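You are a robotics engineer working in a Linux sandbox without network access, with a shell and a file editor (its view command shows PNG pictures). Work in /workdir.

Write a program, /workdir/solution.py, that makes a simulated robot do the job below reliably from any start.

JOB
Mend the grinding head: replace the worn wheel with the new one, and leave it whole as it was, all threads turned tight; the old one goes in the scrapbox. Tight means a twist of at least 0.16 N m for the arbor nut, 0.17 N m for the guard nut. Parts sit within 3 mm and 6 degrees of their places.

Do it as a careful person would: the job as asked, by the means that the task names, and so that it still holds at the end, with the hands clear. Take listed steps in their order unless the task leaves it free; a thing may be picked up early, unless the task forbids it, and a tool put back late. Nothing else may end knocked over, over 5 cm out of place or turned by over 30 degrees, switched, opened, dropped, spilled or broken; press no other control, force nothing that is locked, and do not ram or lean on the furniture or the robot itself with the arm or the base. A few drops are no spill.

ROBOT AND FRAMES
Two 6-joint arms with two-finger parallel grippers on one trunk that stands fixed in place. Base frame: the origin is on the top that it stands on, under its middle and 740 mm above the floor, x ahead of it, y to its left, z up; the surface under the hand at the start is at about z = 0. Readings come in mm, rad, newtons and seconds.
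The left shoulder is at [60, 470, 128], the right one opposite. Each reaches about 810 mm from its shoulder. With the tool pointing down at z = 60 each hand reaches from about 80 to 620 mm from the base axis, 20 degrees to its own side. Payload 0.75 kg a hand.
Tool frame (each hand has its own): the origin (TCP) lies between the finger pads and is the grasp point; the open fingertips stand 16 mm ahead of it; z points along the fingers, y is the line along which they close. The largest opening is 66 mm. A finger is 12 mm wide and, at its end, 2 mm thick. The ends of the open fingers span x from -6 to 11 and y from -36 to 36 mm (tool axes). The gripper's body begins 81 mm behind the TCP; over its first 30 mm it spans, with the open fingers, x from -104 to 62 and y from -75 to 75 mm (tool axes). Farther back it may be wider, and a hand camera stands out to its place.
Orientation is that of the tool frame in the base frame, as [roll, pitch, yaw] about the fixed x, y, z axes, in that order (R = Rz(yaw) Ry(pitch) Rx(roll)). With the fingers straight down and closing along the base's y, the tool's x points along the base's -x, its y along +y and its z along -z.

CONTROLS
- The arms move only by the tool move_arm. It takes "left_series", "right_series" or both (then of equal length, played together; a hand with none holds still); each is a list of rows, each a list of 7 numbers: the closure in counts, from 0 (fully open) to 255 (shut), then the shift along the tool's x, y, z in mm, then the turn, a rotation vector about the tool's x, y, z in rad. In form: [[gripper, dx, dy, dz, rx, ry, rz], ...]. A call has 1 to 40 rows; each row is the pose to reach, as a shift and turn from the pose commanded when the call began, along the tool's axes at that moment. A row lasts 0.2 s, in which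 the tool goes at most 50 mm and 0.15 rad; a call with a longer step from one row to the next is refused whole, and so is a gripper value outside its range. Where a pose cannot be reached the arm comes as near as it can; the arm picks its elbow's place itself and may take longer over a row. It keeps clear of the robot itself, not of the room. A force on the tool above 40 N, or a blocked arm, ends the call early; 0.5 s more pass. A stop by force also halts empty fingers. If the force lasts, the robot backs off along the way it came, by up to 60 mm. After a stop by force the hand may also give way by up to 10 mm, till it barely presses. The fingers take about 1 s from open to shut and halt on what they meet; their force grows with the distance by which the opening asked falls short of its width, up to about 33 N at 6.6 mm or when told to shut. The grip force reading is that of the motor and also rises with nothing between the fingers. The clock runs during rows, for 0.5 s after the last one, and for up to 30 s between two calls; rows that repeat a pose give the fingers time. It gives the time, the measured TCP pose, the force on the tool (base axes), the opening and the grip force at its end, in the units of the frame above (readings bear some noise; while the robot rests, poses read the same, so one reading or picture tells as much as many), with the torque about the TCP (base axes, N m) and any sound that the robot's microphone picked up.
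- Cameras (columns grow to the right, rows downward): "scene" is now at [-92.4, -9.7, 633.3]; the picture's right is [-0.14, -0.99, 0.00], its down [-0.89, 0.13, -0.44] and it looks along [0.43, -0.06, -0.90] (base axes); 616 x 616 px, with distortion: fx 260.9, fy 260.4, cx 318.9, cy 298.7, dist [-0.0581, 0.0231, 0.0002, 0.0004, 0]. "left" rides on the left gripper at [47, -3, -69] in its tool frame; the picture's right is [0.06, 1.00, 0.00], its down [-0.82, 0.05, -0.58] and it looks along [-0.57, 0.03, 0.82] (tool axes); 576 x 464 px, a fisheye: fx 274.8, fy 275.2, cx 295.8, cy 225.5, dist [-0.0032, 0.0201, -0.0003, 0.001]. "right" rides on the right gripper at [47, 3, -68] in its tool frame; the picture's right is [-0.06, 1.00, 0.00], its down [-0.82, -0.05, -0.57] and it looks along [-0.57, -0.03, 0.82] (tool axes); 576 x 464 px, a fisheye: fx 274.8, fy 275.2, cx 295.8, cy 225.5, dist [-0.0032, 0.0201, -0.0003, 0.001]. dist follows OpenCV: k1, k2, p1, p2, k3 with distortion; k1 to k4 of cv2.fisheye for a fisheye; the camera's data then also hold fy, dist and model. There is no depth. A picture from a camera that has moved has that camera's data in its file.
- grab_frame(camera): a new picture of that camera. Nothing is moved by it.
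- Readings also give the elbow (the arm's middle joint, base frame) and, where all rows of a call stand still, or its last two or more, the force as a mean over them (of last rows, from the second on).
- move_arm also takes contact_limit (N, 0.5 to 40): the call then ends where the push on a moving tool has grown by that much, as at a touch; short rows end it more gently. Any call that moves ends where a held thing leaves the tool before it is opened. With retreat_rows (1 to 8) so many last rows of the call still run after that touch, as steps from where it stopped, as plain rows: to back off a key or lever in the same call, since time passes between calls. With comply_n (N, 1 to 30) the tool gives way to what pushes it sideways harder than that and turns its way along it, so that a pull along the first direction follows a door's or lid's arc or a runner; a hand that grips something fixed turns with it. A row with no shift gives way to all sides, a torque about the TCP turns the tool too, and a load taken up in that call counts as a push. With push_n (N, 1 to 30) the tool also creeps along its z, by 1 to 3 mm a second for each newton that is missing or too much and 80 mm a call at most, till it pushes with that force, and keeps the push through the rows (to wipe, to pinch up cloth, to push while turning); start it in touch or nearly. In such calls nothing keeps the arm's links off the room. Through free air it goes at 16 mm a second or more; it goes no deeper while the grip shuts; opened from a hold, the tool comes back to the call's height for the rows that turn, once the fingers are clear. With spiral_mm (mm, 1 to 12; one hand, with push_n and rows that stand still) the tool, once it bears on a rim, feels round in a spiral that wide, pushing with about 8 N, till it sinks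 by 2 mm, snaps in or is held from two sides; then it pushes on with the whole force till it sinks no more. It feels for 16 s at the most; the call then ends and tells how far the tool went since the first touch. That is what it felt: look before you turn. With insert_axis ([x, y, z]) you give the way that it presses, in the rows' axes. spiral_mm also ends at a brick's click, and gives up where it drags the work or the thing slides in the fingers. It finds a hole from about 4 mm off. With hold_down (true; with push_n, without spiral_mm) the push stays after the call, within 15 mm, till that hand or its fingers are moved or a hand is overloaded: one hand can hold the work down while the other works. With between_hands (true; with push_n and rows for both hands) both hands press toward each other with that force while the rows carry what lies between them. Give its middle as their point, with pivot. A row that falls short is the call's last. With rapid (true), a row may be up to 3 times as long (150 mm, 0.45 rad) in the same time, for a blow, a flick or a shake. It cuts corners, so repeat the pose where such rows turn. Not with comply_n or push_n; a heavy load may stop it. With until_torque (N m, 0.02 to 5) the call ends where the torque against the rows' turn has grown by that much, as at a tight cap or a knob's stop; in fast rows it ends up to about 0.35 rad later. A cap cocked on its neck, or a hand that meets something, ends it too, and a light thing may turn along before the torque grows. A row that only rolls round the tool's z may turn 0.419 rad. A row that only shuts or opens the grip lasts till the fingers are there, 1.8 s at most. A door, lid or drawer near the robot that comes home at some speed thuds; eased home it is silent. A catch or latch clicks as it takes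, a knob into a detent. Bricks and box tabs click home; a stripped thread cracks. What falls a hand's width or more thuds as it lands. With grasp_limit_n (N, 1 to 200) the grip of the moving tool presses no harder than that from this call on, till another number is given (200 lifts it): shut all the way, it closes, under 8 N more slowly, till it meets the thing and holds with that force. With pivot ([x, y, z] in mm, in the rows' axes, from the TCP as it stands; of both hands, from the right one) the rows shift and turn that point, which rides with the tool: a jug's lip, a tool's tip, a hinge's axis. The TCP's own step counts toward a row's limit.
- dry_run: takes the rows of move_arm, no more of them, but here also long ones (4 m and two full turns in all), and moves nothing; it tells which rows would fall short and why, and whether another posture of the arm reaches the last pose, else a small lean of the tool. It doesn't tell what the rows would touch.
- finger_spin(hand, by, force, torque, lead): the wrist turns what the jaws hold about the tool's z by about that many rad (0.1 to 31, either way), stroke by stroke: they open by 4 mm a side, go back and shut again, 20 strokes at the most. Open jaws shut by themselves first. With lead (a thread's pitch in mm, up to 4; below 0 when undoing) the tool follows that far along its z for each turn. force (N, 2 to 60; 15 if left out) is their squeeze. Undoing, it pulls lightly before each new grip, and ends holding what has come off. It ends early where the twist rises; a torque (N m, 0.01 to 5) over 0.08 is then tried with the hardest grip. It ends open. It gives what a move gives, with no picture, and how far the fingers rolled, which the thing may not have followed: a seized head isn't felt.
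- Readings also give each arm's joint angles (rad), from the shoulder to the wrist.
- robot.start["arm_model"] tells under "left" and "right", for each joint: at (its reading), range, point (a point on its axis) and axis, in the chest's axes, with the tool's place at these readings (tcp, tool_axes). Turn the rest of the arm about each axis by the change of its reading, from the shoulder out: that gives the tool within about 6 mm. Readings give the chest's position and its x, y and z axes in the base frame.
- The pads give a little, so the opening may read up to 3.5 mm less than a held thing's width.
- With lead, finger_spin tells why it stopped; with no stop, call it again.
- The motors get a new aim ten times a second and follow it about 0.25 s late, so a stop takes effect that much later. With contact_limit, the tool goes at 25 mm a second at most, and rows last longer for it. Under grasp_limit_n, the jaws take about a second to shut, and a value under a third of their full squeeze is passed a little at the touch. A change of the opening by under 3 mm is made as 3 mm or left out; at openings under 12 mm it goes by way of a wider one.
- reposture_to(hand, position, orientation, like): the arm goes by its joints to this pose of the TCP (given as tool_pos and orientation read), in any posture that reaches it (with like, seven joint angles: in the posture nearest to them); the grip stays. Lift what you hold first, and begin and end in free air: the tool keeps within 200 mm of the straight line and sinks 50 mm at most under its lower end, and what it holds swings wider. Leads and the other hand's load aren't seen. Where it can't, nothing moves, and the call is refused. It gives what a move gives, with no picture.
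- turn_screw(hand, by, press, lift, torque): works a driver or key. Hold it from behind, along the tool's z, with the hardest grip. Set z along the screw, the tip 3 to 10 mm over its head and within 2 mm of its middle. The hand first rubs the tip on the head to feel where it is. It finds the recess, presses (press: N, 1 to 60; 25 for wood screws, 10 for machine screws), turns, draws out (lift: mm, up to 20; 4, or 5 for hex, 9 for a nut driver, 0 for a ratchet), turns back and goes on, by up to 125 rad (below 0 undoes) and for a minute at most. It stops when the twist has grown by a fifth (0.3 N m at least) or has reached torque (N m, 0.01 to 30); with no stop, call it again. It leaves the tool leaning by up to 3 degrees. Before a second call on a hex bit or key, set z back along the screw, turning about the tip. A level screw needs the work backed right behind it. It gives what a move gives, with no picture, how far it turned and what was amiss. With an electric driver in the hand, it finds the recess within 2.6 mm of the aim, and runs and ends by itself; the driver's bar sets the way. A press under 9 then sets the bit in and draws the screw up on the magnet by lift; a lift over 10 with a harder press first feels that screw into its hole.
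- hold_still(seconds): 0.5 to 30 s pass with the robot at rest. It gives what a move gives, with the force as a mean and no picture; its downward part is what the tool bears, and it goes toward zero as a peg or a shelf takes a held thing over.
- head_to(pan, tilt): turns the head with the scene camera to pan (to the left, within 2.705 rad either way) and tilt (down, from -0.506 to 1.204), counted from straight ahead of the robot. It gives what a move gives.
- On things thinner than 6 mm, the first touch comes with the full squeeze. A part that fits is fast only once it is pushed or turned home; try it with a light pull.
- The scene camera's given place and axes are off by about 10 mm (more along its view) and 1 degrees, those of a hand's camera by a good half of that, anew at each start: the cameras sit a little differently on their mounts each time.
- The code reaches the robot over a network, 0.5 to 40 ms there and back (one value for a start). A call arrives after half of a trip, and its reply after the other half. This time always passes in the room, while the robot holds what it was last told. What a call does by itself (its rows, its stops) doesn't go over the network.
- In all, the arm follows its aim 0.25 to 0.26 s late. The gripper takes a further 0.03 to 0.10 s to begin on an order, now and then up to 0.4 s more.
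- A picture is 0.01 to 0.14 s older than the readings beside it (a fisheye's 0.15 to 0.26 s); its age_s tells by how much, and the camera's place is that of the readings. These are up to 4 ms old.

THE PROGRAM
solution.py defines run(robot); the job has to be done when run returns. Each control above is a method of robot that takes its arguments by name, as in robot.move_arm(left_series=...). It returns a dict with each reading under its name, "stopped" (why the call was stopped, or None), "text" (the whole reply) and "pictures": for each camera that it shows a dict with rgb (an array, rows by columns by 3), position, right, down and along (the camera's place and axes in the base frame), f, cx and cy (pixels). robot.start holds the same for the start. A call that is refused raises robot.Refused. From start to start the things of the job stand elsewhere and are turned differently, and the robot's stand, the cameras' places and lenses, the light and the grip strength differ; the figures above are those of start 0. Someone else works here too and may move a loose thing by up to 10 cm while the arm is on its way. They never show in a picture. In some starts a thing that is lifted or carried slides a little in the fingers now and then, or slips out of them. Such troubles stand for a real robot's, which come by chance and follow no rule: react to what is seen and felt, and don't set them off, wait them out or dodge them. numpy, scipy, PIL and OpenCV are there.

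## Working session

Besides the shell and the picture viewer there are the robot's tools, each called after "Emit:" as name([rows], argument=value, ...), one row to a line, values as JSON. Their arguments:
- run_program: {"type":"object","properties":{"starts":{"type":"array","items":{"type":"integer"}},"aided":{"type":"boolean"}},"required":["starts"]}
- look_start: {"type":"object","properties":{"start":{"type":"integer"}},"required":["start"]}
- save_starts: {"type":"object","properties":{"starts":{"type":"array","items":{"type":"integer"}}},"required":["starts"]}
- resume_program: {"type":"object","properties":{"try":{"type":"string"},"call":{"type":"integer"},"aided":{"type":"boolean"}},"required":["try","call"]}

Start 0 reads:
t: 0.0
left_tool_pos: [310.9, 170.1, 285.4]
left_orientation: [3.133, -0.009, -3.142]
left_contact_force: [-0.4, -0.4, -0.5]
left_torque: [0.01, -0.03, 0.0]
left_opening: 65.9
left_gripper_force: 0.1
left_joint angles: [0.873, 0.143, 0.0, 1.197, 0.002, 1.813, 0.873]
left_elbow: [125.1, 392.0, 417.0]
right_tool_pos: [285.9, -50.5, 283.9]
right_orientation: [-3.129, -0.005, -3.14]
right_contact_force: [-1.1, -0.3, -0.8]
right_torque: [0.04, 0.01, 0.01]
right_opening: 65.9
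right_gripper_force: 0.0
right_joint angles: [1.077, 0.564, 0.0, 0.543, 0.0, 2.049, 1.075]
right_elbow: [160.1, -283.8, 350.1]
chest position: [-0.1, -0.1, 128.1]
chest axes: [[1.0, 0.0, 0.0], [0.0, 1.0, 0.0], [0.0, 0.0, 1.0]]
head pan, tilt: [-0.141, 1.121]
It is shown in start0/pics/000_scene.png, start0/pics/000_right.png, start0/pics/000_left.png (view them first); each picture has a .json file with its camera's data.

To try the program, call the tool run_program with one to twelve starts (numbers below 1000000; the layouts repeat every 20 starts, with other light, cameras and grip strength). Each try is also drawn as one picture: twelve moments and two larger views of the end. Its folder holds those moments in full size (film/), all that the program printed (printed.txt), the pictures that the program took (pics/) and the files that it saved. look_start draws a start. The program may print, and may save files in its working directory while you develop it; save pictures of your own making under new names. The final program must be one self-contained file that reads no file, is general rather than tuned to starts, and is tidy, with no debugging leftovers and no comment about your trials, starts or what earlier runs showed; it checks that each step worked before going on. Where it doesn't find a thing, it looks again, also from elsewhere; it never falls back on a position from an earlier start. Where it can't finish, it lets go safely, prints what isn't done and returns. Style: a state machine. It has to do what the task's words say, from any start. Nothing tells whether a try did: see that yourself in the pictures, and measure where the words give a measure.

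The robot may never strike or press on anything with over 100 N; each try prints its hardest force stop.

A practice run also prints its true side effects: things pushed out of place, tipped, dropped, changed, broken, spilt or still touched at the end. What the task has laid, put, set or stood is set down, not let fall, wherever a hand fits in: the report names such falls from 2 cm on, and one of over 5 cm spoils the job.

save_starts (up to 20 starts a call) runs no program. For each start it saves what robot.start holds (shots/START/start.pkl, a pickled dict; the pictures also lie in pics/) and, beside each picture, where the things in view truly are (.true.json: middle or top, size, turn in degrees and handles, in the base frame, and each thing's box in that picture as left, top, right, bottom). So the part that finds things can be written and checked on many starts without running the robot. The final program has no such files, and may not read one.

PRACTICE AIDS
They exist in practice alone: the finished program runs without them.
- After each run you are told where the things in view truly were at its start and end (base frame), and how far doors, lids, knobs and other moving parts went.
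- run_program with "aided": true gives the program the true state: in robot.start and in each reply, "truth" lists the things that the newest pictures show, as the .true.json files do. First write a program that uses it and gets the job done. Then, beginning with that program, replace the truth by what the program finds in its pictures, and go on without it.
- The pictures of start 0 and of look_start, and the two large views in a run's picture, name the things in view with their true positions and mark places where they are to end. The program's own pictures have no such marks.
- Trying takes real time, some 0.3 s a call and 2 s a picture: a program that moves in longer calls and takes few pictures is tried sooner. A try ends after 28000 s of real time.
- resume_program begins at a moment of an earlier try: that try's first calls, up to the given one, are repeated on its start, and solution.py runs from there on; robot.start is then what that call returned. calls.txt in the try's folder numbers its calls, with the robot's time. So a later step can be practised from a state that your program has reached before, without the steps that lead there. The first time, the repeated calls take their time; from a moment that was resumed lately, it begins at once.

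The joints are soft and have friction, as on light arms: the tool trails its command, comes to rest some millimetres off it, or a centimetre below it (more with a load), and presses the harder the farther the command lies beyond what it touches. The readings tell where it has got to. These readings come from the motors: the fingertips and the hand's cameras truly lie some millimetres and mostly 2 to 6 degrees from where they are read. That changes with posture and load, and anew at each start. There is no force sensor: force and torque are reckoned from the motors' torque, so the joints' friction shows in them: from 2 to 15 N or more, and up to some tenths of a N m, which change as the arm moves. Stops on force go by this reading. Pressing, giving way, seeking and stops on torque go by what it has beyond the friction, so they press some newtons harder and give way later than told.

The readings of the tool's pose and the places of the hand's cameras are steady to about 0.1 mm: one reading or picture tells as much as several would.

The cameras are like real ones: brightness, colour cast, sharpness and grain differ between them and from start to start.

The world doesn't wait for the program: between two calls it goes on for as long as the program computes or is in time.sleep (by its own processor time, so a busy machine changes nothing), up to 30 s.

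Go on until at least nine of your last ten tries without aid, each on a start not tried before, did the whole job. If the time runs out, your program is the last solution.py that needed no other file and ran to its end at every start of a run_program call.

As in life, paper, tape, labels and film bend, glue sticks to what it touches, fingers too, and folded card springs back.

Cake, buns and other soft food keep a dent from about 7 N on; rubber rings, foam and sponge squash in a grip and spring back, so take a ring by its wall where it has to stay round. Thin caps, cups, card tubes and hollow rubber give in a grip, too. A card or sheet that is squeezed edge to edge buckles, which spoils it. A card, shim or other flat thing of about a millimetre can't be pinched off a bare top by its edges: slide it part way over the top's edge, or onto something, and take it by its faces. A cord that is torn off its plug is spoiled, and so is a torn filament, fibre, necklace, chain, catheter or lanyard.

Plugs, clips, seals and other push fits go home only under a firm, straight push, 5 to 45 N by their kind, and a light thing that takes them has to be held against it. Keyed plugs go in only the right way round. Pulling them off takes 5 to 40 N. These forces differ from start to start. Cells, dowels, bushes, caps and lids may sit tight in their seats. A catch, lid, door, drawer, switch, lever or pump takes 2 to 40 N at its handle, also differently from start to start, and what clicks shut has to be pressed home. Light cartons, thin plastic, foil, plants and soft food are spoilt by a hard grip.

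```bash
cd /workdir; ls -laR . | head -50; cat start0/pics/*.json; nproc; python3 -c "import cv2, scipy, numpy; print(cv2.__version__, scipy.__version__, numpy.__version__)"
```

```text
.:
total 16
drwxr-xr-x  4 agent agent 4096 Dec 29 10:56 .
drwxr-xr-x 22 root  root  4096 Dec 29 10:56 ..
drwxr-xr-x  2 agent agent 4096 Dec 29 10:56 pics
drwxr-xr-x  3 agent agent 4096 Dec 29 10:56 start0

./pics:
total 8
drwxr-xr-x 2 agent agent 4096 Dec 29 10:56 .
drwxr-xr-x 4 agent agent 4096 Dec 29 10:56 ..

./start0:
total 12
drwxr-xr-x 3 agent agent 4096 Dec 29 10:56 .
drwxr-xr-x 4 agent agent 4096 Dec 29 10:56 ..
drwxr-xr-x 2 agent agent 4096 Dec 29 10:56 pics

./start0/pics:
total 1276
drwxr-xr-x 2 agent agent   4096 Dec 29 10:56 .
drwxr-xr-x 3 agent agent   4096 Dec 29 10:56 ..
-rw-r--r-- 1 agent agent    271 Jan  1  1970 000_left.json
-rw-r--r-- 1 agent agent 332609 Jan  1  1970 000_left.png
-rw-r--r-- 1 agent agent    270 Jan  1  1970 000_right.json
-rw-r--r-- 1 agent agent 389858 Jan  1  1970 000_right.png
-rw-r--r-- 1 agent agent    270 Jan  1  1970 000_scene.json
-rw-r--r-- 1 agent agent 555695 Jan  1  1970 000_scene.png
{"position": [264.8, 166.0, 355.4], "right": [-0.0615, 0.9981, 0.0088], "down": [0.8209, 0.0455, 0.5691], "along": [0.5676, 0.0423, -0.8222], "f": 274.8, "cx": 295.8, "cy": 225.5, "fy": 275.2, "dist": [-0.0032, 0.0201, -0.0003, 0.001], "model": "fisheye", "age_s": 0.174}{"position": [239.0, -47.5, 352.4], "right": [0.0576, 0.9983, -0.0129], "down": [0.82, -0.0399, 0.571], "along": [0.5695, -0.0435, -0.8208], "f": 274.8, "cx": 295.8, "cy": 225.5, "fy": 275.2, "dist": [-0.0032, 0.0201, -0.0003, 0.001], "model": "fisheye", "age_s": 0.202}{"position": [-92.4, -9.7, 633.3], "right": [-0.1417, -0.9899, 0.0], "down": [-0.8909, 0.1275, -0.4359], "along": [0.4315, -0.0618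, -0.9], "f": 260.9, "cx": 318.9, "cy": 298.7, "fy": 260.4, "dist": [-0.0581, 0.0231, 0.0002, 0.0004, 0], "model": "radial", "age_s": 0.027}2
4.12.0 1.16.1 2.3.5
```

View /workdir/start0/pics/000_scene.png

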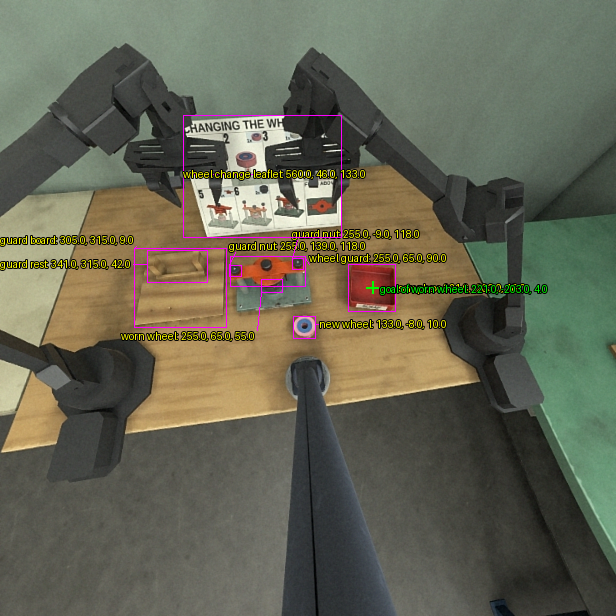

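View /workdir/start0/pics/000_right.png

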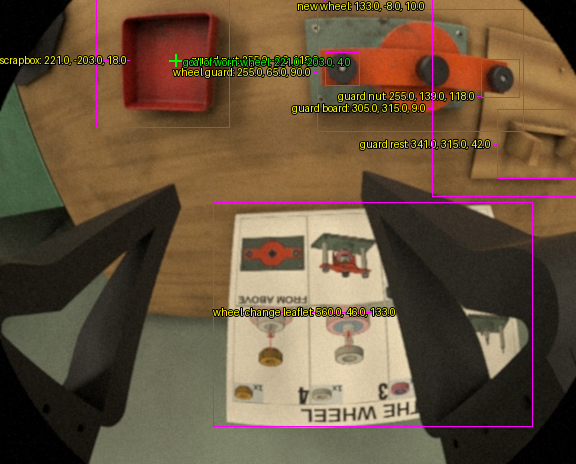

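View /workdir/start0/pics/000_left.png

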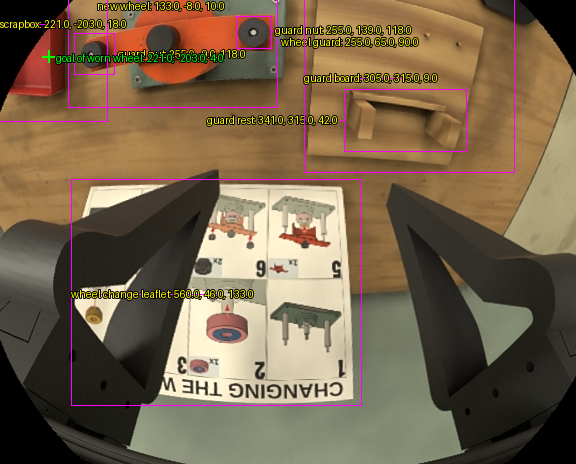

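Emit:
save_starts(starts=[0,1,2,3,4,5,6,7,8,9,10,11,12,13,14,15,16,17,18,19])

```text
shots/0: start.pkl, pics/000_scene.true.json, pics/000_right.true.json, pics/000_left.true.json
shots/1: start.pkl, pics/000_scene.true.json, pics/000_right.true.json, pics/000_left.true.json
shots/2: start.pkl, pics/000_scene.true.json, pics/000_right.true.json, pics/000_left.true.json
shots/3: start.pkl, pics/000_scene.true.json, pics/000_right.true.json, pics/000_left.true.json
shots/4: start.pkl, pics/000_scene.true.json, pics/000_right.true.json, pics/000_left.true.json
shots/5: start.pkl, pics/000_scene.true.json, pics/000_right.true.json, pics/000_left.true.json
shots/6: start.pkl, pics/000_scene.true.json, pics/000_right.true.json, pics/000_left.true.json
shots/7: start.pkl, pics/000_scene.true.json, pics/000_right.true.json, pics/000_left.true.json
shots/8: start.pkl, pics/000_scene.true.json, pics/000_right.true.json, pics/000_left.true.json
shots/9: start.pkl, pics/000_scene.true.json, pics/000_right.true.json, pics/000_left.true.json
shots/10: start.pkl, pics/000_scene.true.json, pics/000_right.true.json, pics/000_left.true.json
shots/11: start.pkl, pics/000_scene.true.json, pics/000_right.true.json, pics/000_left.true.json
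shots/12: start.pkl, pics/000_scene.true.json, pics/000_right.true.json, pics/000_left.true.json
shots/13: start.pkl, pics/000_scene.true.json, pics/000_right.true.json, pics/000_left.true.json
shots/14: start.pkl, pics/000_scene.true.json, pics/000_right.true.json, pics/000_left.true.json
shots/15: start.pkl, pics/000_scene.true.json, pics/000_right.true.json, pics/000_left.true.json
shots/16: start.pkl, pics/000_scene.true.json, pics/000_right.true.json, pics/000_left.true.json
shots/17: start.pkl, pics/000_scene.true.json, pics/000_right.true.json, pics/000_left.true.json
shots/18: start.pkl, pics/000_scene.true.json, pics/000_right.true.json, pics/000_left.true.json
shots/19: start.pkl, pics/000_scene.true.json, pics/000_right.true.json, pics/000_left.true.json
```

```bash
cd /workdir; ls -R shots/0; for c in scene left right; do echo $c; cat shots/0/pics/000_$c.true.json; echo; done; python3 -c "
import pickle
d=pickle.load(open('shots/0/start.pkl','rb'))
for k,v in d.items():
    if k=='pictures':
        for c,p in v.items():
            print(c,{a:(b if a!='rgb' else b.shape) for a,b in p.items()})
    else: print(k,repr(v)[:3000])
"
```

```text
shots/0:
pics
start.pkl

shots/0/pics:
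000_left.json
000_left.png
000_left.true.json
000_right.json
000_right.png
000_right.true.json
000_scene.json
000_scene.png
000_scene.true.json
scene
{"time_s": 0.0, "things": [{"name": "wheel guard", "centre": [255.0, 65.0, 90.0], "size": [180.0, 84.0, 90.0], "yaw": -90.0, "tilt": 0, "foot_top_z": [45.0, 135.0], "box": [230, 256, 305, 286]}, {"name": "new wheel", "centre": [133.0, -8.0, 10.0], "size": [56.0, 56.0, 19.0], "yaw": 102.0, "tilt": 0, "foot_top_z": [0.0, 19.0], "box": [293, 316, 315, 338]}, {"name": "guard nut", "centre": [255.0, 139.0, 118.0], "size": [24.0, 24.0, 17.0], "yaw": -90.0, "tilt": 0, "foot_top_z": [110.0, 127.0], "box": [229, 265, 241, 276]}, {"name": "guard nut", "centre": [255.0, -9.0, 118.0], "size": [24.0, 24.0, 17.0], "yaw": -90.0, "tilt": 0, "foot_top_z": [110.0, 127.0], "box": [292, 258, 303, 269]}, {"name": "worn wheel", "centre": [255.0, 65.0, 55.0], "size": [56.0, 56.0, 19.0], "yaw": -90.0, "tilt": 0, "foot_top_z": [45.0, 64.0], "box": [261, 279, 282, 292]}, {"name": "scrapbox", "top": [221.0, -203.0, 4.0], "size": [112.0, 112.0], "yaw": -104.0}, {"name": "guard rest", "centre": [341.0, 315.0, 42.0], "size": [132.0, 44.0, 64.0], "yaw": -90.0, "tilt": 0, "foot_top_z": [10.0, 74.0], "box": [147, 250, 207, 282]}, {"name": "guard board", "centre": [305.0, 315.0, 9.0], "size": [230.0, 220.0, 18.0], "yaw": -90.0, "tilt": 0, "foot_top_z": [0.0, 18.0], "box": [134, 248, 226, 327]}, {"name": "scrapbox", "centre": [221.0, -203.0, 18.0], "size": [120.0, 120.0, 35.0], "yaw": -104.0, "tilt": 0, "foot_top_z": [0.0, 35.0], "box": [348, 264, 395, 311]}, {"name": "wheel change leaflet", "centre": [560.0, 46.0, 133.0], "size": [420.0, 193.0, 265.0], "yaw": -91.0, "tilt": 0, "foot_top_z": [0.0, 265.0], "box": [183, 115, 341, 237]}]}
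left
{"time_s": 0.0, "things": [{"name": "wheel guard", "centre": [255.0, 65.0, 90.0], "size": [180.0, 84.0, 90.0], "yaw": -90.0, "tilt": 0, "foot_top_z": [45.0, 135.0], "box": [68, -19, 277, 107]}, {"name": "new wheel", "centre": [133.0, -8.0, 10.0], "size": [56.0, 56.0, 19.0], "yaw": 102.0, "tilt": 0, "foot_top_z": [0.0, 19.0], "box": [97, -84, 182, -10]}, {"name": "guard nut", "centre": [255.0, 139.0, 118.0], "size": [24.0, 24.0, 17.0], "yaw": -90.0, "tilt": 0, "foot_top_z": [110.0, 127.0], "box": [236, 16, 271, 48]}, {"name": "guard nut", "centre": [255.0, -9.0, 118.0], "size": [24.0, 24.0, 17.0], "yaw": -90.0, "tilt": 0, "foot_top_z": [110.0, 127.0], "box": [74, 33, 114, 74]}, {"name": "worn wheel", "centre": [255.0, 65.0, 55.0], "size": [56.0, 56.0, 19.0], "yaw": -90.0, "tilt": 0, "foot_top_z": [45.0, 64.0]}, {"name": "scrapbox", "top": [221.0, -203.0, 4.0], "size": [112.0, 112.0], "yaw": -104.0}, {"name": "guard rest", "centre": [341.0, 315.0, 42.0], "size": [132.0, 44.0, 64.0], "yaw": -90.0, "tilt": 0, "foot_top_z": [10.0, 74.0], "box": [344, 89, 466, 151]}, {"name": "guard board", "centre": [305.0, 315.0, 9.0], "size": [230.0, 220.0, 18.0], "yaw": -90.0, "tilt": 0, "foot_top_z": [0.0, 18.0], "box": [304, -12, 514, 172]}, {"name": "scrapbox", "centre": [221.0, -203.0, 18.0], "size": [120.0, 120.0, 35.0], "yaw": -104.0, "tilt": 0, "foot_top_z": [0.0, 35.0], "box": [-15, -30, 107, 121]}, {"name": "wheel change leaflet", "centre": [560.0, 46.0, 133.0], "size": [420.0, 193.0, 265.0], "yaw": -91.0, "tilt": 0, "foot_top_z": [0.0, 265.0], "box": [71, 179, 361, 405]}]}
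right
{"time_s": 0.0, "things": [{"name": "wheel guard", "centre": [255.0, 65.0, 90.0], "size": [180.0, 84.0, 90.0], "yaw": -90.0, "tilt": 0, "foot_top_z": [45.0, 135.0], "box": [317, 9, 523, 131]}, {"name": "new wheel", "centre": [133.0, -8.0, 10.0], "size": [56.0, 56.0, 19.0], "yaw": 102.0, "tilt": 0, "foot_top_z": [0.0, 19.0], "box": [297, -62, 354, -10]}, {"name": "guard nut", "centre": [255.0, 139.0, 118.0], "size": [24.0, 24.0, 17.0], "yaw": -90.0, "tilt": 0, "foot_top_z": [110.0, 127.0], "box": [481, 59, 519, 97]}, {"name": "guard nut", "centre": [255.0, -9.0, 118.0], "size": [24.0, 24.0, 17.0], "yaw": -90.0, "tilt": 0, "foot_top_z": [110.0, 127.0], "box": [325, 52, 359, 85]}, {"name": "worn wheel", "centre": [255.0, 65.0, 55.0], "size": [56.0, 56.0, 19.0], "yaw": -90.0, "tilt": 0, "foot_top_z": [45.0, 64.0]}, {"name": "scrapbox", "top": [221.0, -203.0, 4.0], "size": [112.0, 112.0], "yaw": -104.0}, {"name": "guard rest", "centre": [341.0, 315.0, 42.0], "size": [132.0, 44.0, 64.0], "yaw": -90.0, "tilt": 0, "foot_top_z": [10.0, 74.0], "box": [497, 109, 595, 178]}, {"name": "guard board", "centre": [305.0, 315.0, 9.0], "size": [230.0, 220.0, 18.0], "yaw": -90.0, "tilt": 0, "foot_top_z": [0.0, 18.0], "box": [432, -7, 616, 196]}, {"name": "scrapbox", "centre": [221.0, -203.0, 18.0], "size": [120.0, 120.0, 35.0], "yaw": -104.0, "tilt": 0, "foot_top_z": [0.0, 35.0], "box": [96, -4, 229, 127]}, {"name": "wheel change leaflet", "centre": [560.0, 46.0, 133.0], "size": [420.0, 193.0, 265.0], "yaw": -91.0, "tilt": 0, "foot_top_z": [0.0, 265.0], "box": [213, 202, 532, 426]}]}
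stopped None
text 't: 0.0\nleft_tool_pos: [310.9, 170.1, 285.4]\nleft_orientation: [3.133, -0.009, -3.142]\nleft_contact_force: [-0.4, -0.4, -0.5]\nleft_torque: [0.01, -0.03, 0.0]\nleft_opening: 65.9\nleft_gripper_force: 0.1\nleft_joint angles: [0.873, 0.143, 0.0, 1.197, 0.002, 1.813, 0.873]\nleft_elbow: [125.1, 392.0, 417.0]\nright_tool_pos: [285.9, -50.5, 283.9]\nright_orientation: [-3.129, -0.005, -3.14]\nright_contact_force: [-1.1, -0.3, -0.8]\nright_torque: [0.04, 0.01, 0.01]\nright_opening: 65.9\nright_gripper_force: 0.0\nright_joint angles: [1.077, 0.564, 0.0, 0.543, 0.0, 2.049, 1.075]\nright_elbow: [160.1, -283.8, 350.1]\nchest position: [-0.1, -0.1, 128.1]\nchest axes: [[1.0, 0.0, 0.0], [0.0, 1.0, 0.0], [0.0, 0.0, 1.0]]\nhead pan, tilt: [-0.141, 1.121]'
t 0.0
left_tool_pos [310.9, 170.1, 285.4]
left_orientation [3.133, -0.009, -3.142]
left_contact_force [-0.4, -0.4, -0.5]
left_torque [0.01, -0.03, 0.0]
left_opening 65.9
left_gripper_force 0.1
left_joint angles [0.873, 0.143, 0.0, 1.197, 0.002, 1.813, 0.873]
left_elbow [125.1, 392.0, 417.0]
right_tool_pos [285.9, -50.5, 283.9]
right_orientation [-3.129, -0.005, -3.14]
right_contact_force [-1.1, -0.3, -0.8]
right_torque [0.04, 0.01, 0.01]
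right_opening 65.9
right_gripper_force 0.0
right_joint angles [1.077, 0.564, 0.0, 0.543, 0.0, 2.049, 1.075]
right_elbow [160.1, -283.8, 350.1]
chest position [-0.1, -0.1, 128.1]
chest axes [[1.0, 0.0, 0.0], [0.0, 1.0, 0.0], [0.0, 0.0, 1.0]]
head pan, tilt [-0.141, 1.121]
scene {'position': array([-92.4,  -9.7, 633.3]), 'right': array([-0.1417, -0.9899,  0.    ]), 'down': array([-0.8909,  0.1275, -0.4359]), 'along': array([ 0.4315, -0.0618, -0.9   ]), 'f': 260.9, 'cx': 318.9, 'cy': 298.7, 'fy': 260.4, 'dist': array([-0.0581,  0.0231,  0.0002,  0.0004,  0.    ]), 'model': 'radial', 'age_s': 0.027, 'rgb': (616, 616, 3)}
right {'position': array([239. , -47.5, 352.4]), 'right': array([ 0.0576,  0.9983, -0.0129]), 'down': array([ 0.82  , -0.0399,  0.571 ]), 'along': array([ 0.5695, -0.0435, -0.8208]), 'f': 274.8, 'cx': 295.8, 'cy': 225.5, 'fy': 275.2, 'dist': array([-0.0032,  0.0201, -0.0003,  0.001 ]), 'model': 'fisheye', 'age_s': 0.202, 'rgb': (464, 576, 3)}
left {'position': array([264.8, 166. , 355.4]), 'right': array([-0.0615,  0.9981,  0.0088]), 'down': array([0.8209, 0.0455, 0.5691]), 'along': array([ 0.5676,  0.0423, -0.8222]), 'f': 274.8, 'cx': 295.8, 'cy': 225.5, 'fy': 275.2, 'dist': array([-0.0032,  0.0201, -0.0003,  0.001 ]), 'model': 'fisheye', 'age_s': 0.174, 'rgb': (464, 576, 3)}
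arm_model {'left': {'at': [0.87354, 0.14242, 0.00017, 1.19764, 0.00157, 1.81375, 0.87319], 'range': [[-3.05433, 3.05433], [-1.81514, 1.22173], [0.0, 0.0], [0.03491, 3.10669], [-3.05433, 3.05433], [-1.8326, 2.19911], [-3.05433, 3.05433]], 'point': [[60.0, 470.0, -48.0], [60.0, 470.0, 0.0], [60.0, 470.0, 0.0], [125.2, 392.2, 288.5], [250.2, 242.9, 334.3], [312.8, 168.3, 357.2], [311.8, 169.2, 252.4]], 'axis': [[0.0, 0.0, -1.0], [0.7666, 0.6422, 0.0], [0.0, 0.0, 0.0], [0.7666, 0.6422, 0.0], [-0.6252, 0.7462, -0.2287], [0.7668, 0.6419, -0.0015], [0.0089, -0.0083, 0.9999]], 'slides': [False, False, False, False, False, False, False], 'tcp': [311.0, 170.0, 157.4], 'tool_axes': [[-1.0, -0.0003, 0.0081], [-0.0002, 1.0, 0.0083], [-0.0081, 0.0083, -0.9999]]}, 'right': {'at': [1.07652, 0.56444, 0.0, 0.54297, 0.00017, 2.04814, 1.07495], 'range': [[-3.05433, 3.05433], [-1.81514, 1.22173], [0.0, 0.0], [0.03491, 3.10669], [-3.05433, 3.05433], [-1.8326, 2.19911], [-3.05433, 3.05433]], 'point': [[60.0, -470.0, -48.0], [60.0, -470.0, 0.0], [60.0, -470.0, 0.0], [160.0, -284.4, 221.6], [244.9, -126.9, 311.0], [287.3, -48.2, 355.7], [286.6, -49.5, 251.0]], 'axis': [[0.0, 0.0, 1.0], [-0.8803, 0.4744, 0.0], [0.0, 0.0, 0.0], [-0.8803, 0.4744, 0.0], [0.4243, 0.7875, 0.4469], [-0.8804, 0.4743, 0.0001], [-0.0068, -0.0124, -0.9999]], 'slides': [False, False, False, False, False, False, False], 'tcp': [286.0, -50.6, 156.0], 'tool_axes': [[-1.0, -0.0009, 0.006], [-0.001, 0.9999, -0.0123], [-0.006, -0.0124, -0.9999]]}}
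```

```bash
cd /workdir; python3 -c "
import json,pickle
for s in range(20):
    d=json.load(open(f'shots/{s}/pics/000_scene.true.json'))
    st=pickle.load(open(f'shots/{s}/start.pkl','rb'))
    print('---',s, st['left_tool_pos'], st['right_tool_pos'], st['head pan, tilt'], st['pictures']['scene']['position'], st['chest position'])
    for t in d['things']:
        print('   ',t['name'],t.get('centre',t.get('top')),t['size'],t['yaw'],t.get('foot_top_z'))
"
mkdir -p view; python3 -c "
import cv2,numpy as np
ims=[]
for s in range(20):
    im=cv2.imread(f'shots/{s}/pics/000_scene.png')[90:420,90:530]
    cv2.putText(im,str(s),(5,20),0,0.7,(0,255,255),2)
    ims.append(im)
for k in range(2):
  I=ims[k*10:k*10+10]+[np.zeros_like(ims[0])]*2
  cv2.imwrite(f'view/all{k}.png',np.vstack([np.hstack(I[i*4:i*4+4]) for i in range(3)]))
"
```

```text
--- 0 [310.9, 170.1, 285.4] [285.9, -50.5, 283.9] [-0.141, 1.121] [-92.4  -9.7 633.3] [-0.1, -0.1, 128.1]
    wheel guard [255.0, 65.0, 90.0] [180.0, 84.0, 90.0] -90.0 [45.0, 135.0]
    new wheel [133.0, -8.0, 10.0] [56.0, 56.0, 19.0] 102.0 [0.0, 19.0]
    guard nut [255.0, 139.0, 118.0] [24.0, 24.0, 17.0] -90.0 [110.0, 127.0]
    guard nut [255.0, -9.0, 118.0] [24.0, 24.0, 17.0] -90.0 [110.0, 127.0]
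    worn wheel [255.0, 65.0, 55.0] [56.0, 56.0, 19.0] -90.0 [45.0, 64.0]
    scrapbox [221.0, -203.0, 4.0] [112.0, 112.0] -104.0 None
    guard rest [341.0, 315.0, 42.0] [132.0, 44.0, 64.0] -90.0 [10.0, 74.0]
    guard board [305.0, 315.0, 9.0] [230.0, 220.0, 18.0] -90.0 [0.0, 18.0]
    scrapbox [221.0, -203.0, 18.0] [120.0, 120.0, 35.0] -104.0 [0.0, 35.0]
    wheel change leaflet [560.0, 46.0, 133.0] [420.0, 193.0, 265.0] -91.0 [0.0, 265.0]
--- 1 [318.3, 155.6, 285.7] [272.8, -98.4, 285.5] [-0.112, 1.072] [-85.6  -8.5 632.1] [0.1, -0.1, 127.8]
    wheel guard [255.0, 65.0, 90.0] [180.0, 84.0, 90.0] -90.0 [45.0, 135.0]
    new wheel [145.0, -85.0, 10.0] [56.0, 56.0, 19.0] -84.0 [0.0, 19.0]
    guard nut [255.0, 139.0, 118.0] [24.0, 24.0, 17.0] -90.0 [110.0, 127.0]
    guard nut [255.0, -9.0, 118.0] [24.0, 24.0, 17.0] -90.0 [110.0, 127.0]
    worn wheel [255.0, 65.0, 55.0] [56.0, 56.0, 19.0] -90.0 [45.0, 64.0]
    scrapbox [181.0, -243.0, 4.0] [112.0, 112.0] -78.0 None
    guard rest [341.0, 315.0, 42.0] [132.0, 44.0, 64.0] -90.0 [10.0, 74.0]
    guard board [305.0, 315.0, 9.0] [230.0, 220.0, 18.0] -90.0 [0.0, 18.0]
    scrapbox [181.0, -243.0, 18.0] [120.0, 120.0, 35.0] -78.0 [0.0, 35.0]
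    wheel change leaflet [567.0, -19.0, 133.0] [420.0, 193.0, 265.0] -89.0 [0.0, 265.0]
--- 2 [316.2, 161.4, 285.2] [278.7, -81.5, 284.2] [-0.19, 1.096] [-91.  -13.3 634.9] [0.1, 0.2, 127.9]
    wheel guard [255.0, 65.0, 90.0] [180.0, 84.0, 90.0] -90.0 [45.0, 135.0]
    new wheel [132.0, 61.0, 10.0] [56.0, 56.0, 19.0] -66.0 [0.0, 19.0]
    guard nut [255.0, 139.0, 118.0] [24.0, 24.0, 17.0] -90.0 [110.0, 127.0]
    guard nut [255.0, -9.0, 118.0] [24.0, 24.0, 17.0] -90.0 [110.0, 127.0]
    worn wheel [255.0, 65.0, 55.0] [56.0, 56.0, 19.0] -90.0 [45.0, 64.0]
    scrapbox [219.0, -191.0, 4.0] [112.0, 112.0] 120.0 None
    guard rest [341.0, 315.0, 42.0] [132.0, 44.0, 64.0] -90.0 [10.0, 74.0]
    scrapbox [219.0, -191.0, 18.0] [120.0, 120.0, 35.0] 120.0 [0.0, 35.0]
    guard board [305.0, 315.0, 9.0] [230.0, 220.0, 18.0] -90.0 [0.0, 18.0]
    wheel change leaflet [565.0, -38.0, 133.0] [420.0, 193.0, 265.0] -91.0 [0.0, 265.0]
--- 3 [321.0, 151.5, 285.6] [279.3, -78.5, 284.9] [-0.138, 0.979] [-81.3 -11.  643.7] [0.1, 0.1, 127.9]
    wheel guard [255.0, 65.0, 90.0] [180.0, 84.0, 90.0] -90.0 [45.0, 135.0]
    new wheel [233.0, -215.0, 10.0] [56.0, 56.0, 19.0] -67.0 [0.0, 19.0]
    guard nut [255.0, 139.0, 118.0] [24.0, 24.0, 17.0] -90.0 [110.0, 127.0]
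    guard nut [255.0, -9.0, 118.0] [24.0, 24.0, 17.0] -90.0 [110.0, 127.0]
    worn wheel [255.0, 65.0, 55.0] [56.0, 56.0, 19.0] -90.0 [45.0, 64.0]
    scrapbox [390.0, -175.0, 4.0] [112.0, 112.0] -87.0 None
    guard rest [341.0, 315.0, 42.0] [132.0, 44.0, 64.0] -90.0 [10.0, 74.0]
    scrapbox [390.0, -175.0, 18.0] [120.0, 120.0, 35.0] -87.0 [0.0, 35.0]
    guard board [305.0, 315.0, 9.0] [230.0, 220.0, 18.0] -90.0 [0.0, 18.0]
    wheel change leaflet [593.0, -3.0, 133.0] [420.0, 193.0, 265.0] -91.0 [0.0, 265.0]
--- 4 [315.2, 162.1, 285.1] [276.3, -89.2, 285.1] [-0.103, 1.124] [-92.4  -6.9 633. ] [-0.0, 0.1, 128.0]
    wheel guard [255.0, 65.0, 90.0] [180.0, 84.0, 90.0] -90.0 [45.0, 135.0]
    new wheel [396.0, -104.0, 10.0] [56.0, 56.0, 19.0] 94.0 [0.0, 19.0]
    guard nut [255.0, 139.0, 118.0] [24.0, 24.0, 17.0] -90.0 [110.0, 127.0]
    guard nut [255.0, -9.0, 118.0] [24.0, 24.0, 17.0] -90.0 [110.0, 127.0]
    worn wheel [255.0, 65.0, 55.0] [56.0, 56.0, 19.0] -90.0 [45.0, 64.0]
    scrapbox [272.0, -162.0, 4.0] [112.0, 112.0] -6.0 None
    scrapbox [272.0, -162.0, 18.0] [120.0, 120.0, 35.0] -6.0 [0.0, 35.0]
    guard rest [341.0, 315.0, 42.0] [132.0, 44.0, 64.0] -90.0 [10.0, 74.0]
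    guard board [305.0, 315.0, 9.0] [230.0, 220.0, 18.0] -90.0 [0.0, 18.0]
    wheel change leaflet [585.0, 1.0, 133.0] [420.0, 193.0, 265.0] -92.0 [0.0, 265.0]
--- 5 [279.8, 76.7, 285.0] [296.0, -194.5, 285.9] [-0.321, 1.077] [-91.8 -22.6 636.2] [-0.0, 0.0, 128.0]
    wheel guard [255.0, -35.0, 90.0] [180.0, 84.0, 90.0] -90.0 [45.0, 135.0]
    new wheel [164.0, -45.0, 10.0] [56.0, 56.0, 19.0] 168.0 [0.0, 19.0]
    guard nut [255.0, 39.0, 118.0] [24.0, 24.0, 17.0] -90.0 [110.0, 127.0]
    guard nut [255.0, -109.0, 118.0] [24.0, 24.0, 17.0] -90.0 [110.0, 127.0]
    worn wheel [255.0, -35.0, 55.0] [56.0, 56.0, 19.0] -90.0 [45.0, 64.0]
    scrapbox [192.0, -233.0, 4.0] [112.0, 112.0] 71.0 None
    guard rest [341.0, 215.0, 42.0] [132.0, 44.0, 64.0] -90.0 [10.0, 74.0]
    scrapbox [192.0, -233.0, 18.0] [120.0, 120.0, 35.0] 71.0 [0.0, 35.0]
    guard board [305.0, 215.0, 9.0] [230.0, 220.0, 18.0] -90.0 [0.0, 18.0]
    wheel change leaflet [601.0, -125.0, 133.0] [420.0, 193.0, 265.0] -84.0 [0.0, 265.0]
--- 6 [305.9, 179.2, 285.2] [276.8, -87.9, 285.5] [-0.138, 0.906] [-76.3 -11.6 649.7] [0.2, -0.1, 128.0]
    wheel guard [255.0, 65.0, 90.0] [180.0, 84.0, 90.0] -90.0 [45.0, 135.0]
    new wheel [162.0, -31.0, 10.0] [56.0, 56.0, 19.0] -161.0 [0.0, 19.0]
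    guard nut [255.0, 139.0, 118.0] [24.0, 24.0, 17.0] -90.0 [110.0, 127.0]
    guard nut [255.0, -9.0, 118.0] [24.0, 24.0, 17.0] -90.0 [110.0, 127.0]
    worn wheel [255.0, 65.0, 55.0] [56.0, 56.0, 19.0] -90.0 [45.0, 64.0]
    scrapbox [336.0, -143.0, 4.0] [112.0, 112.0] -128.0 None
    guard rest [341.0, 315.0, 42.0] [132.0, 44.0, 64.0] -90.0 [10.0, 74.0]
    scrapbox [336.0, -143.0, 18.0] [120.0, 120.0, 35.0] -128.0 [0.0, 35.0]
    guard board [305.0, 315.0, 9.0] [230.0, 220.0, 18.0] -90.0 [0.0, 18.0]
    wheel change leaflet [582.0, 39.0, 133.0] [420.0, 193.0, 265.0] -101.0 [0.0, 265.0]
--- 7 [300.0, 189.1, 286.1] [286.9, -44.4, 284.2] [-0.096, 1.058] [-87.   -7.  637.6] [-0.1, -0.1, 128.1]
    wheel guard [255.0, 65.0, 90.0] [180.0, 84.0, 90.0] -90.0 [45.0, 135.0]
    new wheel [351.0, -86.0, 10.0] [56.0, 56.0, 19.0] -91.0 [0.0, 19.0]
    guard nut [255.0, 139.0, 118.0] [24.0, 24.0, 17.0] -90.0 [110.0, 127.0]
    guard nut [255.0, -9.0, 118.0] [24.0, 24.0, 17.0] -90.0 [110.0, 127.0]
    worn wheel [255.0, 65.0, 55.0] [56.0, 56.0, 19.0] -90.0 [45.0, 64.0]
    scrapbox [199.0, -155.0, 4.0] [112.0, 112.0] -125.0 None
    guard rest [341.0, 315.0, 42.0] [132.0, 44.0, 64.0] -90.0 [10.0, 74.0]
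    scrapbox [199.0, -155.0, 18.0] [120.0, 120.0, 35.0] -125.0 [0.0, 35.0]
    guard board [305.0, 315.0, 9.0] [230.0, 220.0, 18.0] -90.0 [0.0, 18.0]
    wheel change leaflet [537.0, -57.0, 133.0] [420.0, 193.0, 265.0] -83.0 [0.0, 265.0]
--- 8 [317.3, 158.2, 285.1] [286.1, -50.4, 284.0] [-0.007, 0.904] [-7.54e+01 -5.00e-01  6.50e+02] [-0.2, 0.0, 128.1]
    wheel guard [255.0, 65.0, 90.0] [180.0, 84.0, 90.0] -90.0 [45.0, 135.0]
    new wheel [360.0, -25.0, 10.0] [56.0, 56.0, 19.0] 170.0 [0.0, 19.0]
    guard nut [255.0, 139.0, 118.0] [24.0, 24.0, 17.0] -90.0 [110.0, 127.0]
    guard nut [255.0, -9.0, 118.0] [24.0, 24.0, 17.0] -90.0 [110.0, 127.0]
    worn wheel [255.0, 65.0, 55.0] [56.0, 56.0, 19.0] -90.0 [45.0, 64.0]
    scrapbox [303.0, -166.0, 4.0] [112.0, 112.0] -131.0 None
    guard rest [341.0, 315.0, 42.0] [132.0, 44.0, 64.0] -90.0 [10.0, 74.0]
    scrapbox [303.0, -166.0, 18.0] [120.0, 120.0, 35.0] -131.0 [0.0, 35.0]
    wheel change leaflet [532.0, -47.0, 133.0] [420.0, 193.0, 265.0] -97.0 [0.0, 265.0]
    guard board [305.0, 315.0, 9.0] [230.0, 220.0, 18.0] -90.0 [0.0, 18.0]
--- 9 [282.4, 214.8, 310.6] [286.1, -48.0, 284.6] [-0.063, 1.115] [-91.4  -4.2 633.7] [-0.2, -0.0, 127.8]
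    wheel guard [255.0, 65.0, 90.0] [180.0, 84.0, 90.0] -90.0 [45.0, 135.0]
    new wheel [304.0, -85.0, 10.0] [56.0, 56.0, 19.0] 15.0 [0.0, 19.0]
    guard nut [255.0, 139.0, 118.0] [24.0, 24.0, 17.0] -90.0 [110.0, 127.0]
    guard nut [255.0, -9.0, 118.0] [24.0, 24.0, 17.0] -90.0 [110.0, 127.0]
    worn wheel [255.0, 65.0, 55.0] [56.0, 56.0, 19.0] -90.0 [45.0, 64.0]
    scrapbox [136.0, -180.0, 4.0] [112.0, 112.0] -73.0 None
    guard rest [341.0, 315.0, 42.0] [132.0, 44.0, 64.0] -90.0 [10.0, 74.0]
    guard board [305.0, 315.0, 9.0] [230.0, 220.0, 18.0] -90.0 [0.0, 18.0]
    scrapbox [136.0, -180.0, 18.0] [120.0, 120.0, 35.0] -73.0 [0.0, 35.0]
    wheel change leaflet [567.0, -24.0, 133.0] [420.0, 193.0, 265.0] -98.0 [0.0, 265.0]
--- 10 [296.4, 194.8, 286.2] [277.9, -82.6, 284.4] [0.155, 0.866] [-73.9  13.5 653.2] [0.1, 0.2, 128.0]
    wheel guard [255.0, 65.0, 90.0] [180.0, 84.0, 90.0] -90.0 [45.0, 135.0]
    new wheel [371.0, 97.0, 10.0] [56.0, 56.0, 19.0] 112.0 [0.0, 19.0]
    guard nut [255.0, 139.0, 118.0] [24.0, 24.0, 17.0] -90.0 [110.0, 127.0]
    guard nut [255.0, -9.0, 118.0] [24.0, 24.0, 17.0] -90.0 [110.0, 127.0]
    worn wheel [255.0, 65.0, 55.0] [56.0, 56.0, 19.0] -90.0 [45.0, 64.0]
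    scrapbox [332.0, -147.0, 4.0] [112.0, 112.0] 22.0 None
    guard rest [341.0, 315.0, 42.0] [132.0, 44.0, 64.0] -90.0 [10.0, 74.0]
    scrapbox [332.0, -147.0, 18.0] [120.0, 120.0, 35.0] 22.0 [0.0, 35.0]
    guard board [305.0, 315.0, 9.0] [230.0, 220.0, 18.0] -90.0 [0.0, 18.0]
    wheel change leaflet [562.0, 85.0, 133.0] [420.0, 193.0, 265.0] -84.0 [0.0, 265.0]
--- 11 [272.8, 97.6, 285.1] [318.7, -155.0, 285.5] [-0.208, 1.019] [-85.3 -15.8 640.5] [-0.1, 0.0, 128.0]
    wheel guard [255.0, 15.0, 90.0] [180.0, 84.0, 90.0] -90.0 [45.0, 135.0]
    new wheel [257.0, -162.0, 10.0] [56.0, 56.0, 19.0] -136.0 [0.0, 19.0]
    guard nut [255.0, 89.0, 118.0] [24.0, 24.0, 17.0] -90.0 [110.0, 127.0]
    guard nut [255.0, -59.0, 118.0] [24.0, 24.0, 17.0] -90.0 [110.0, 127.0]
    worn wheel [255.0, 15.0, 55.0] [56.0, 56.0, 19.0] -90.0 [45.0, 64.0]
    scrapbox [258.0, -303.0, 4.0] [112.0, 112.0] -74.0 None
    wheel change leaflet [504.0, -93.0, 133.0] [420.0, 193.0, 265.0] -105.0 [0.0, 265.0]
    guard rest [341.0, 265.0, 42.0] [132.0, 44.0, 64.0] -90.0 [10.0, 74.0]
    scrapbox [258.0, -303.0, 18.0] [120.0, 120.0, 35.0] -74.0 [0.0, 35.0]
    guard board [305.0, 265.0, 9.0] [230.0, 220.0, 18.0] -90.0 [0.0, 18.0]
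--- 12 [323.4, 145.4, 285.6] [276.5, -88.0, 284.8] [-0.236, 1.127] [-94.2 -15.7 632.8] [-0.0, -0.1, 128.0]
    wheel guard [255.0, 65.0, 90.0] [180.0, 84.0, 90.0] -90.0 [45.0, 135.0]
    new wheel [379.0, 134.0, 10.0] [56.0, 56.0, 19.0] 66.0 [0.0, 19.0]
    guard nut [255.0, 139.0, 118.0] [24.0, 24.0, 17.0] -90.0 [110.0, 127.0]
    guard nut [255.0, -9.0, 118.0] [24.0, 24.0, 17.0] -90.0 [110.0, 127.0]
    worn wheel [255.0, 65.0, 55.0] [56.0, 56.0, 19.0] -90.0 [45.0, 64.0]
    scrapbox [268.0, -215.0, 4.0] [112.0, 112.0] -115.0 None
    guard rest [341.0, 315.0, 42.0] [132.0, 44.0, 64.0] -90.0 [10.0, 74.0]
    wheel change leaflet [549.0, 111.0, 133.0] [420.0, 193.0, 265.0] -86.0 [0.0, 265.0]
    scrapbox [268.0, -215.0, 18.0] [120.0, 120.0, 35.0] -115.0 [0.0, 35.0]
    guard board [305.0, 315.0, 9.0] [230.0, 220.0, 18.0] -90.0 [0.0, 18.0]
--- 13 [298.4, 191.7, 285.5] [266.9, -113.5, 320.1] [-0.094, 1.136] [-93.3  -6.2 632.2] [0.0, 0.0, 128.1]
    wheel guard [255.0, 65.0, 90.0] [180.0, 84.0, 90.0] -90.0 [45.0, 135.0]
    new wheel [142.0, -56.0, 10.0] [56.0, 56.0, 19.0] 175.0 [0.0, 19.0]
    guard nut [255.0, 139.0, 118.0] [24.0, 24.0, 17.0] -90.0 [110.0, 127.0]
    guard nut [255.0, -9.0, 118.0] [24.0, 24.0, 17.0] -90.0 [110.0, 127.0]
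    worn wheel [255.0, 65.0, 55.0] [56.0, 56.0, 19.0] -90.0 [45.0, 64.0]
    scrapbox [311.0, -250.0, 4.0] [112.0, 112.0] -60.0 None
    guard rest [341.0, 315.0, 42.0] [132.0, 44.0, 64.0] -90.0 [10.0, 74.0]
    guard board [305.0, 315.0, 9.0] [230.0, 220.0, 18.0] -90.0 [0.0, 18.0]
    scrapbox [311.0, -250.0, 18.0] [120.0, 120.0, 35.0] -60.0 [0.0, 35.0]
    wheel change leaflet [512.0, -27.0, 133.0] [420.0, 193.0, 265.0] -91.0 [0.0, 265.0]
--- 14 [310.9, 170.3, 312.3] [269.6, -105.8, 285.0] [-0.14, 1.091] [-90.   -9.9 635.2] [0.0, 0.0, 128.1]
    wheel guard [255.0, 65.0, 90.0] [180.0, 84.0, 90.0] -90.0 [45.0, 135.0]
    new wheel [113.0, -35.0, 10.0] [56.0, 56.0, 19.0] -141.0 [0.0, 19.0]
    guard nut [255.0, 139.0, 118.0] [24.0, 24.0, 17.0] -90.0 [110.0, 127.0]
    guard nut [255.0, -9.0, 118.0] [24.0, 24.0, 17.0] -90.0 [110.0, 127.0]
    worn wheel [255.0, 65.0, 55.0] [56.0, 56.0, 19.0] -90.0 [45.0, 64.0]
    scrapbox [192.0, -226.0, 4.0] [112.0, 112.0] -157.0 None
    scrapbox [192.0, -226.0, 18.0] [120.0, 120.0, 35.0] -157.0 [0.0, 35.0]
    guard rest [341.0, 315.0, 42.0] [132.0, 44.0, 64.0] -90.0 [10.0, 74.0]
    guard board [305.0, 315.0, 9.0] [230.0, 220.0, 18.0] -90.0 [0.0, 18.0]
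    wheel change leaflet [594.0, -58.0, 133.0] [420.0, 193.0, 265.0] -91.0 [0.0, 265.0]
--- 15 [276.1, 89.9, 285.2] [310.9, -169.6, 285.0] [-0.201, 1.059] [-88.2 -14.6 637.6] [-0.1, -0.2, 128.0]
    wheel guard [205.0, 15.0, 90.0] [180.0, 84.0, 90.0] -90.0 [45.0, 135.0]
    new wheel [290.0, -139.0, 10.0] [56.0, 56.0, 19.0] -13.0 [0.0, 19.0]
    guard nut [205.0, 89.0, 118.0] [24.0, 24.0, 17.0] -90.0 [110.0, 127.0]
    guard nut [205.0, -59.0, 118.0] [24.0, 24.0, 17.0] -90.0 [110.0, 127.0]
    worn wheel [205.0, 15.0, 55.0] [56.0, 56.0, 19.0] -90.0 [45.0, 64.0]
    scrapbox [216.0, -280.0, 4.0] [112.0, 112.0] -69.0 None
    guard rest [291.0, 265.0, 42.0] [132.0, 44.0, 64.0] -90.0 [10.0, 74.0]
    scrapbox [216.0, -280.0, 18.0] [120.0, 120.0, 35.0] -69.0 [0.0, 35.0]
    wheel change leaflet [536.0, -67.0, 133.0] [420.0, 193.0, 265.0] -83.0 [0.0, 265.0]
    guard board [255.0, 265.0, 9.0] [230.0, 220.0, 18.0] -90.0 [0.0, 18.0]
--- 16 [312.8, 167.0, 286.2] [275.3, -91.2, 285.3] [0.016, 1.148] [-94.1   0.9 631.4] [0.0, 0.0, 128.0]
    wheel guard [255.0, 65.0, 90.0] [180.0, 84.0, 90.0] -90.0 [45.0, 135.0]
    new wheel [372.0, 33.0, 10.0] [56.0, 56.0, 19.0] -177.0 [0.0, 19.0]
    guard nut [255.0, 139.0, 118.0] [24.0, 24.0, 17.0] -90.0 [110.0, 127.0]
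    guard nut [255.0, -9.0, 118.0] [24.0, 24.0, 17.0] -90.0 [110.0, 127.0]
    worn wheel [255.0, 65.0, 55.0] [56.0, 56.0, 19.0] -90.0 [45.0, 64.0]
    scrapbox [144.0, -143.0, 4.0] [112.0, 112.0] 53.0 None
    guard rest [341.0, 315.0, 42.0] [132.0, 44.0, 64.0] -90.0 [10.0, 74.0]
    scrapbox [144.0, -143.0, 18.0] [120.0, 120.0, 35.0] 53.0 [0.0, 35.0]
    wheel change leaflet [540.0, 71.0, 133.0] [420.0, 193.0, 265.0] -90.0 [0.0, 265.0]
    guard board [305.0, 315.0, 9.0] [230.0, 220.0, 18.0] -90.0 [0.0, 18.0]
--- 17 [303.1, 184.6, 307.8] [276.3, -87.8, 284.1] [-0.058, 1.031] [-84.7  -4.4 639.6] [-0.1, 0.0, 128.2]
    wheel guard [255.0, 65.0, 90.0] [180.0, 84.0, 90.0] -90.0 [45.0, 135.0]
    new wheel [340.0, -1.0, 10.0] [56.0, 56.0, 19.0] -178.0 [0.0, 19.0]
    guard nut [255.0, 139.0, 118.0] [24.0, 24.0, 17.0] -90.0 [110.0, 127.0]
    guard nut [255.0, -9.0, 118.0] [24.0, 24.0, 17.0] -90.0 [110.0, 127.0]
    worn wheel [255.0, 65.0, 55.0] [56.0, 56.0, 19.0] -90.0 [45.0, 64.0]
    scrapbox [281.0, -230.0, 4.0] [112.0, 112.0] -89.0 None
    guard rest [341.0, 315.0, 42.0] [132.0, 44.0, 64.0] -90.0 [10.0, 74.0]
    scrapbox [281.0, -230.0, 18.0] [120.0, 120.0, 35.0] -89.0 [0.0, 35.0]
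    wheel change leaflet [519.0, -51.0, 133.0] [420.0, 193.0, 265.0] -79.0 [0.0, 265.0]
    guard board [305.0, 315.0, 9.0] [230.0, 220.0, 18.0] -90.0 [0.0, 18.0]
--- 18 [280.8, 74.2, 284.4] [260.4, -127.8, 309.2] [-0.33, 0.979] [-84.9 -25.7 643.7] [0.1, 0.2, 128.1]
    wheel guard [255.0, 15.0, 90.0] [180.0, 84.0, 90.0] -90.0 [45.0, 135.0]
    new wheel [139.0, -56.0, 10.0] [56.0, 56.0, 19.0] -94.0 [0.0, 19.0]
    guard nut [255.0, 89.0, 118.0] [24.0, 24.0, 17.0] -90.0 [110.0, 127.0]
    guard nut [255.0, -59.0, 118.0] [24.0, 24.0, 17.0] -90.0 [110.0, 127.0]
    worn wheel [255.0, 15.0, 55.0] [56.0, 56.0, 19.0] -90.0 [45.0, 64.0]
    scrapbox [299.0, -226.0, 4.0] [112.0, 112.0] 66.0 None
    guard rest [341.0, 265.0, 42.0] [132.0, 44.0, 64.0] -90.0 [10.0, 74.0]
    scrapbox [299.0, -226.0, 18.0] [120.0, 120.0, 35.0] 66.0 [0.0, 35.0]
    guard board [305.0, 265.0, 9.0] [230.0, 220.0, 18.0] -90.0 [0.0, 18.0]
    wheel change leaflet [576.0, -79.0, 133.0] [420.0, 193.0, 265.0] -89.0 [0.0, 265.0]
--- 19 [308.3, 176.0, 286.0] [275.0, -92.9, 284.7] [-0.201, 1.059] [-88.2 -14.6 637.6] [-0.1, -0.0, 128.1]
    wheel guard [255.0, 65.0, 90.0] [180.0, 84.0, 90.0] -90.0 [45.0, 135.0]
    new wheel [274.0, -120.0, 10.0] [56.0, 56.0, 19.0] -158.0 [0.0, 19.0]
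    guard nut [255.0, 139.0, 118.0] [24.0, 24.0, 17.0] -90.0 [110.0, 127.0]
    guard nut [255.0, -9.0, 118.0] [24.0, 24.0, 17.0] -90.0 [110.0, 127.0]
    worn wheel [255.0, 65.0, 55.0] [56.0, 56.0, 19.0] -90.0 [45.0, 64.0]
    scrapbox [242.0, -263.0, 4.0] [112.0, 112.0] -120.0 None
    guard rest [341.0, 315.0, 42.0] [132.0, 44.0, 64.0] -90.0 [10.0, 74.0]
    guard board [305.0, 315.0, 9.0] [230.0, 220.0, 18.0] -90.0 [0.0, 18.0]
    scrapbox [242.0, -263.0, 18.0] [120.0, 120.0, 35.0] -120.0 [0.0, 35.0]
    wheel change leaflet [555.0, 65.0, 133.0] [420.0, 193.0, 265.0] -96.0 [0.0, 265.0]
```

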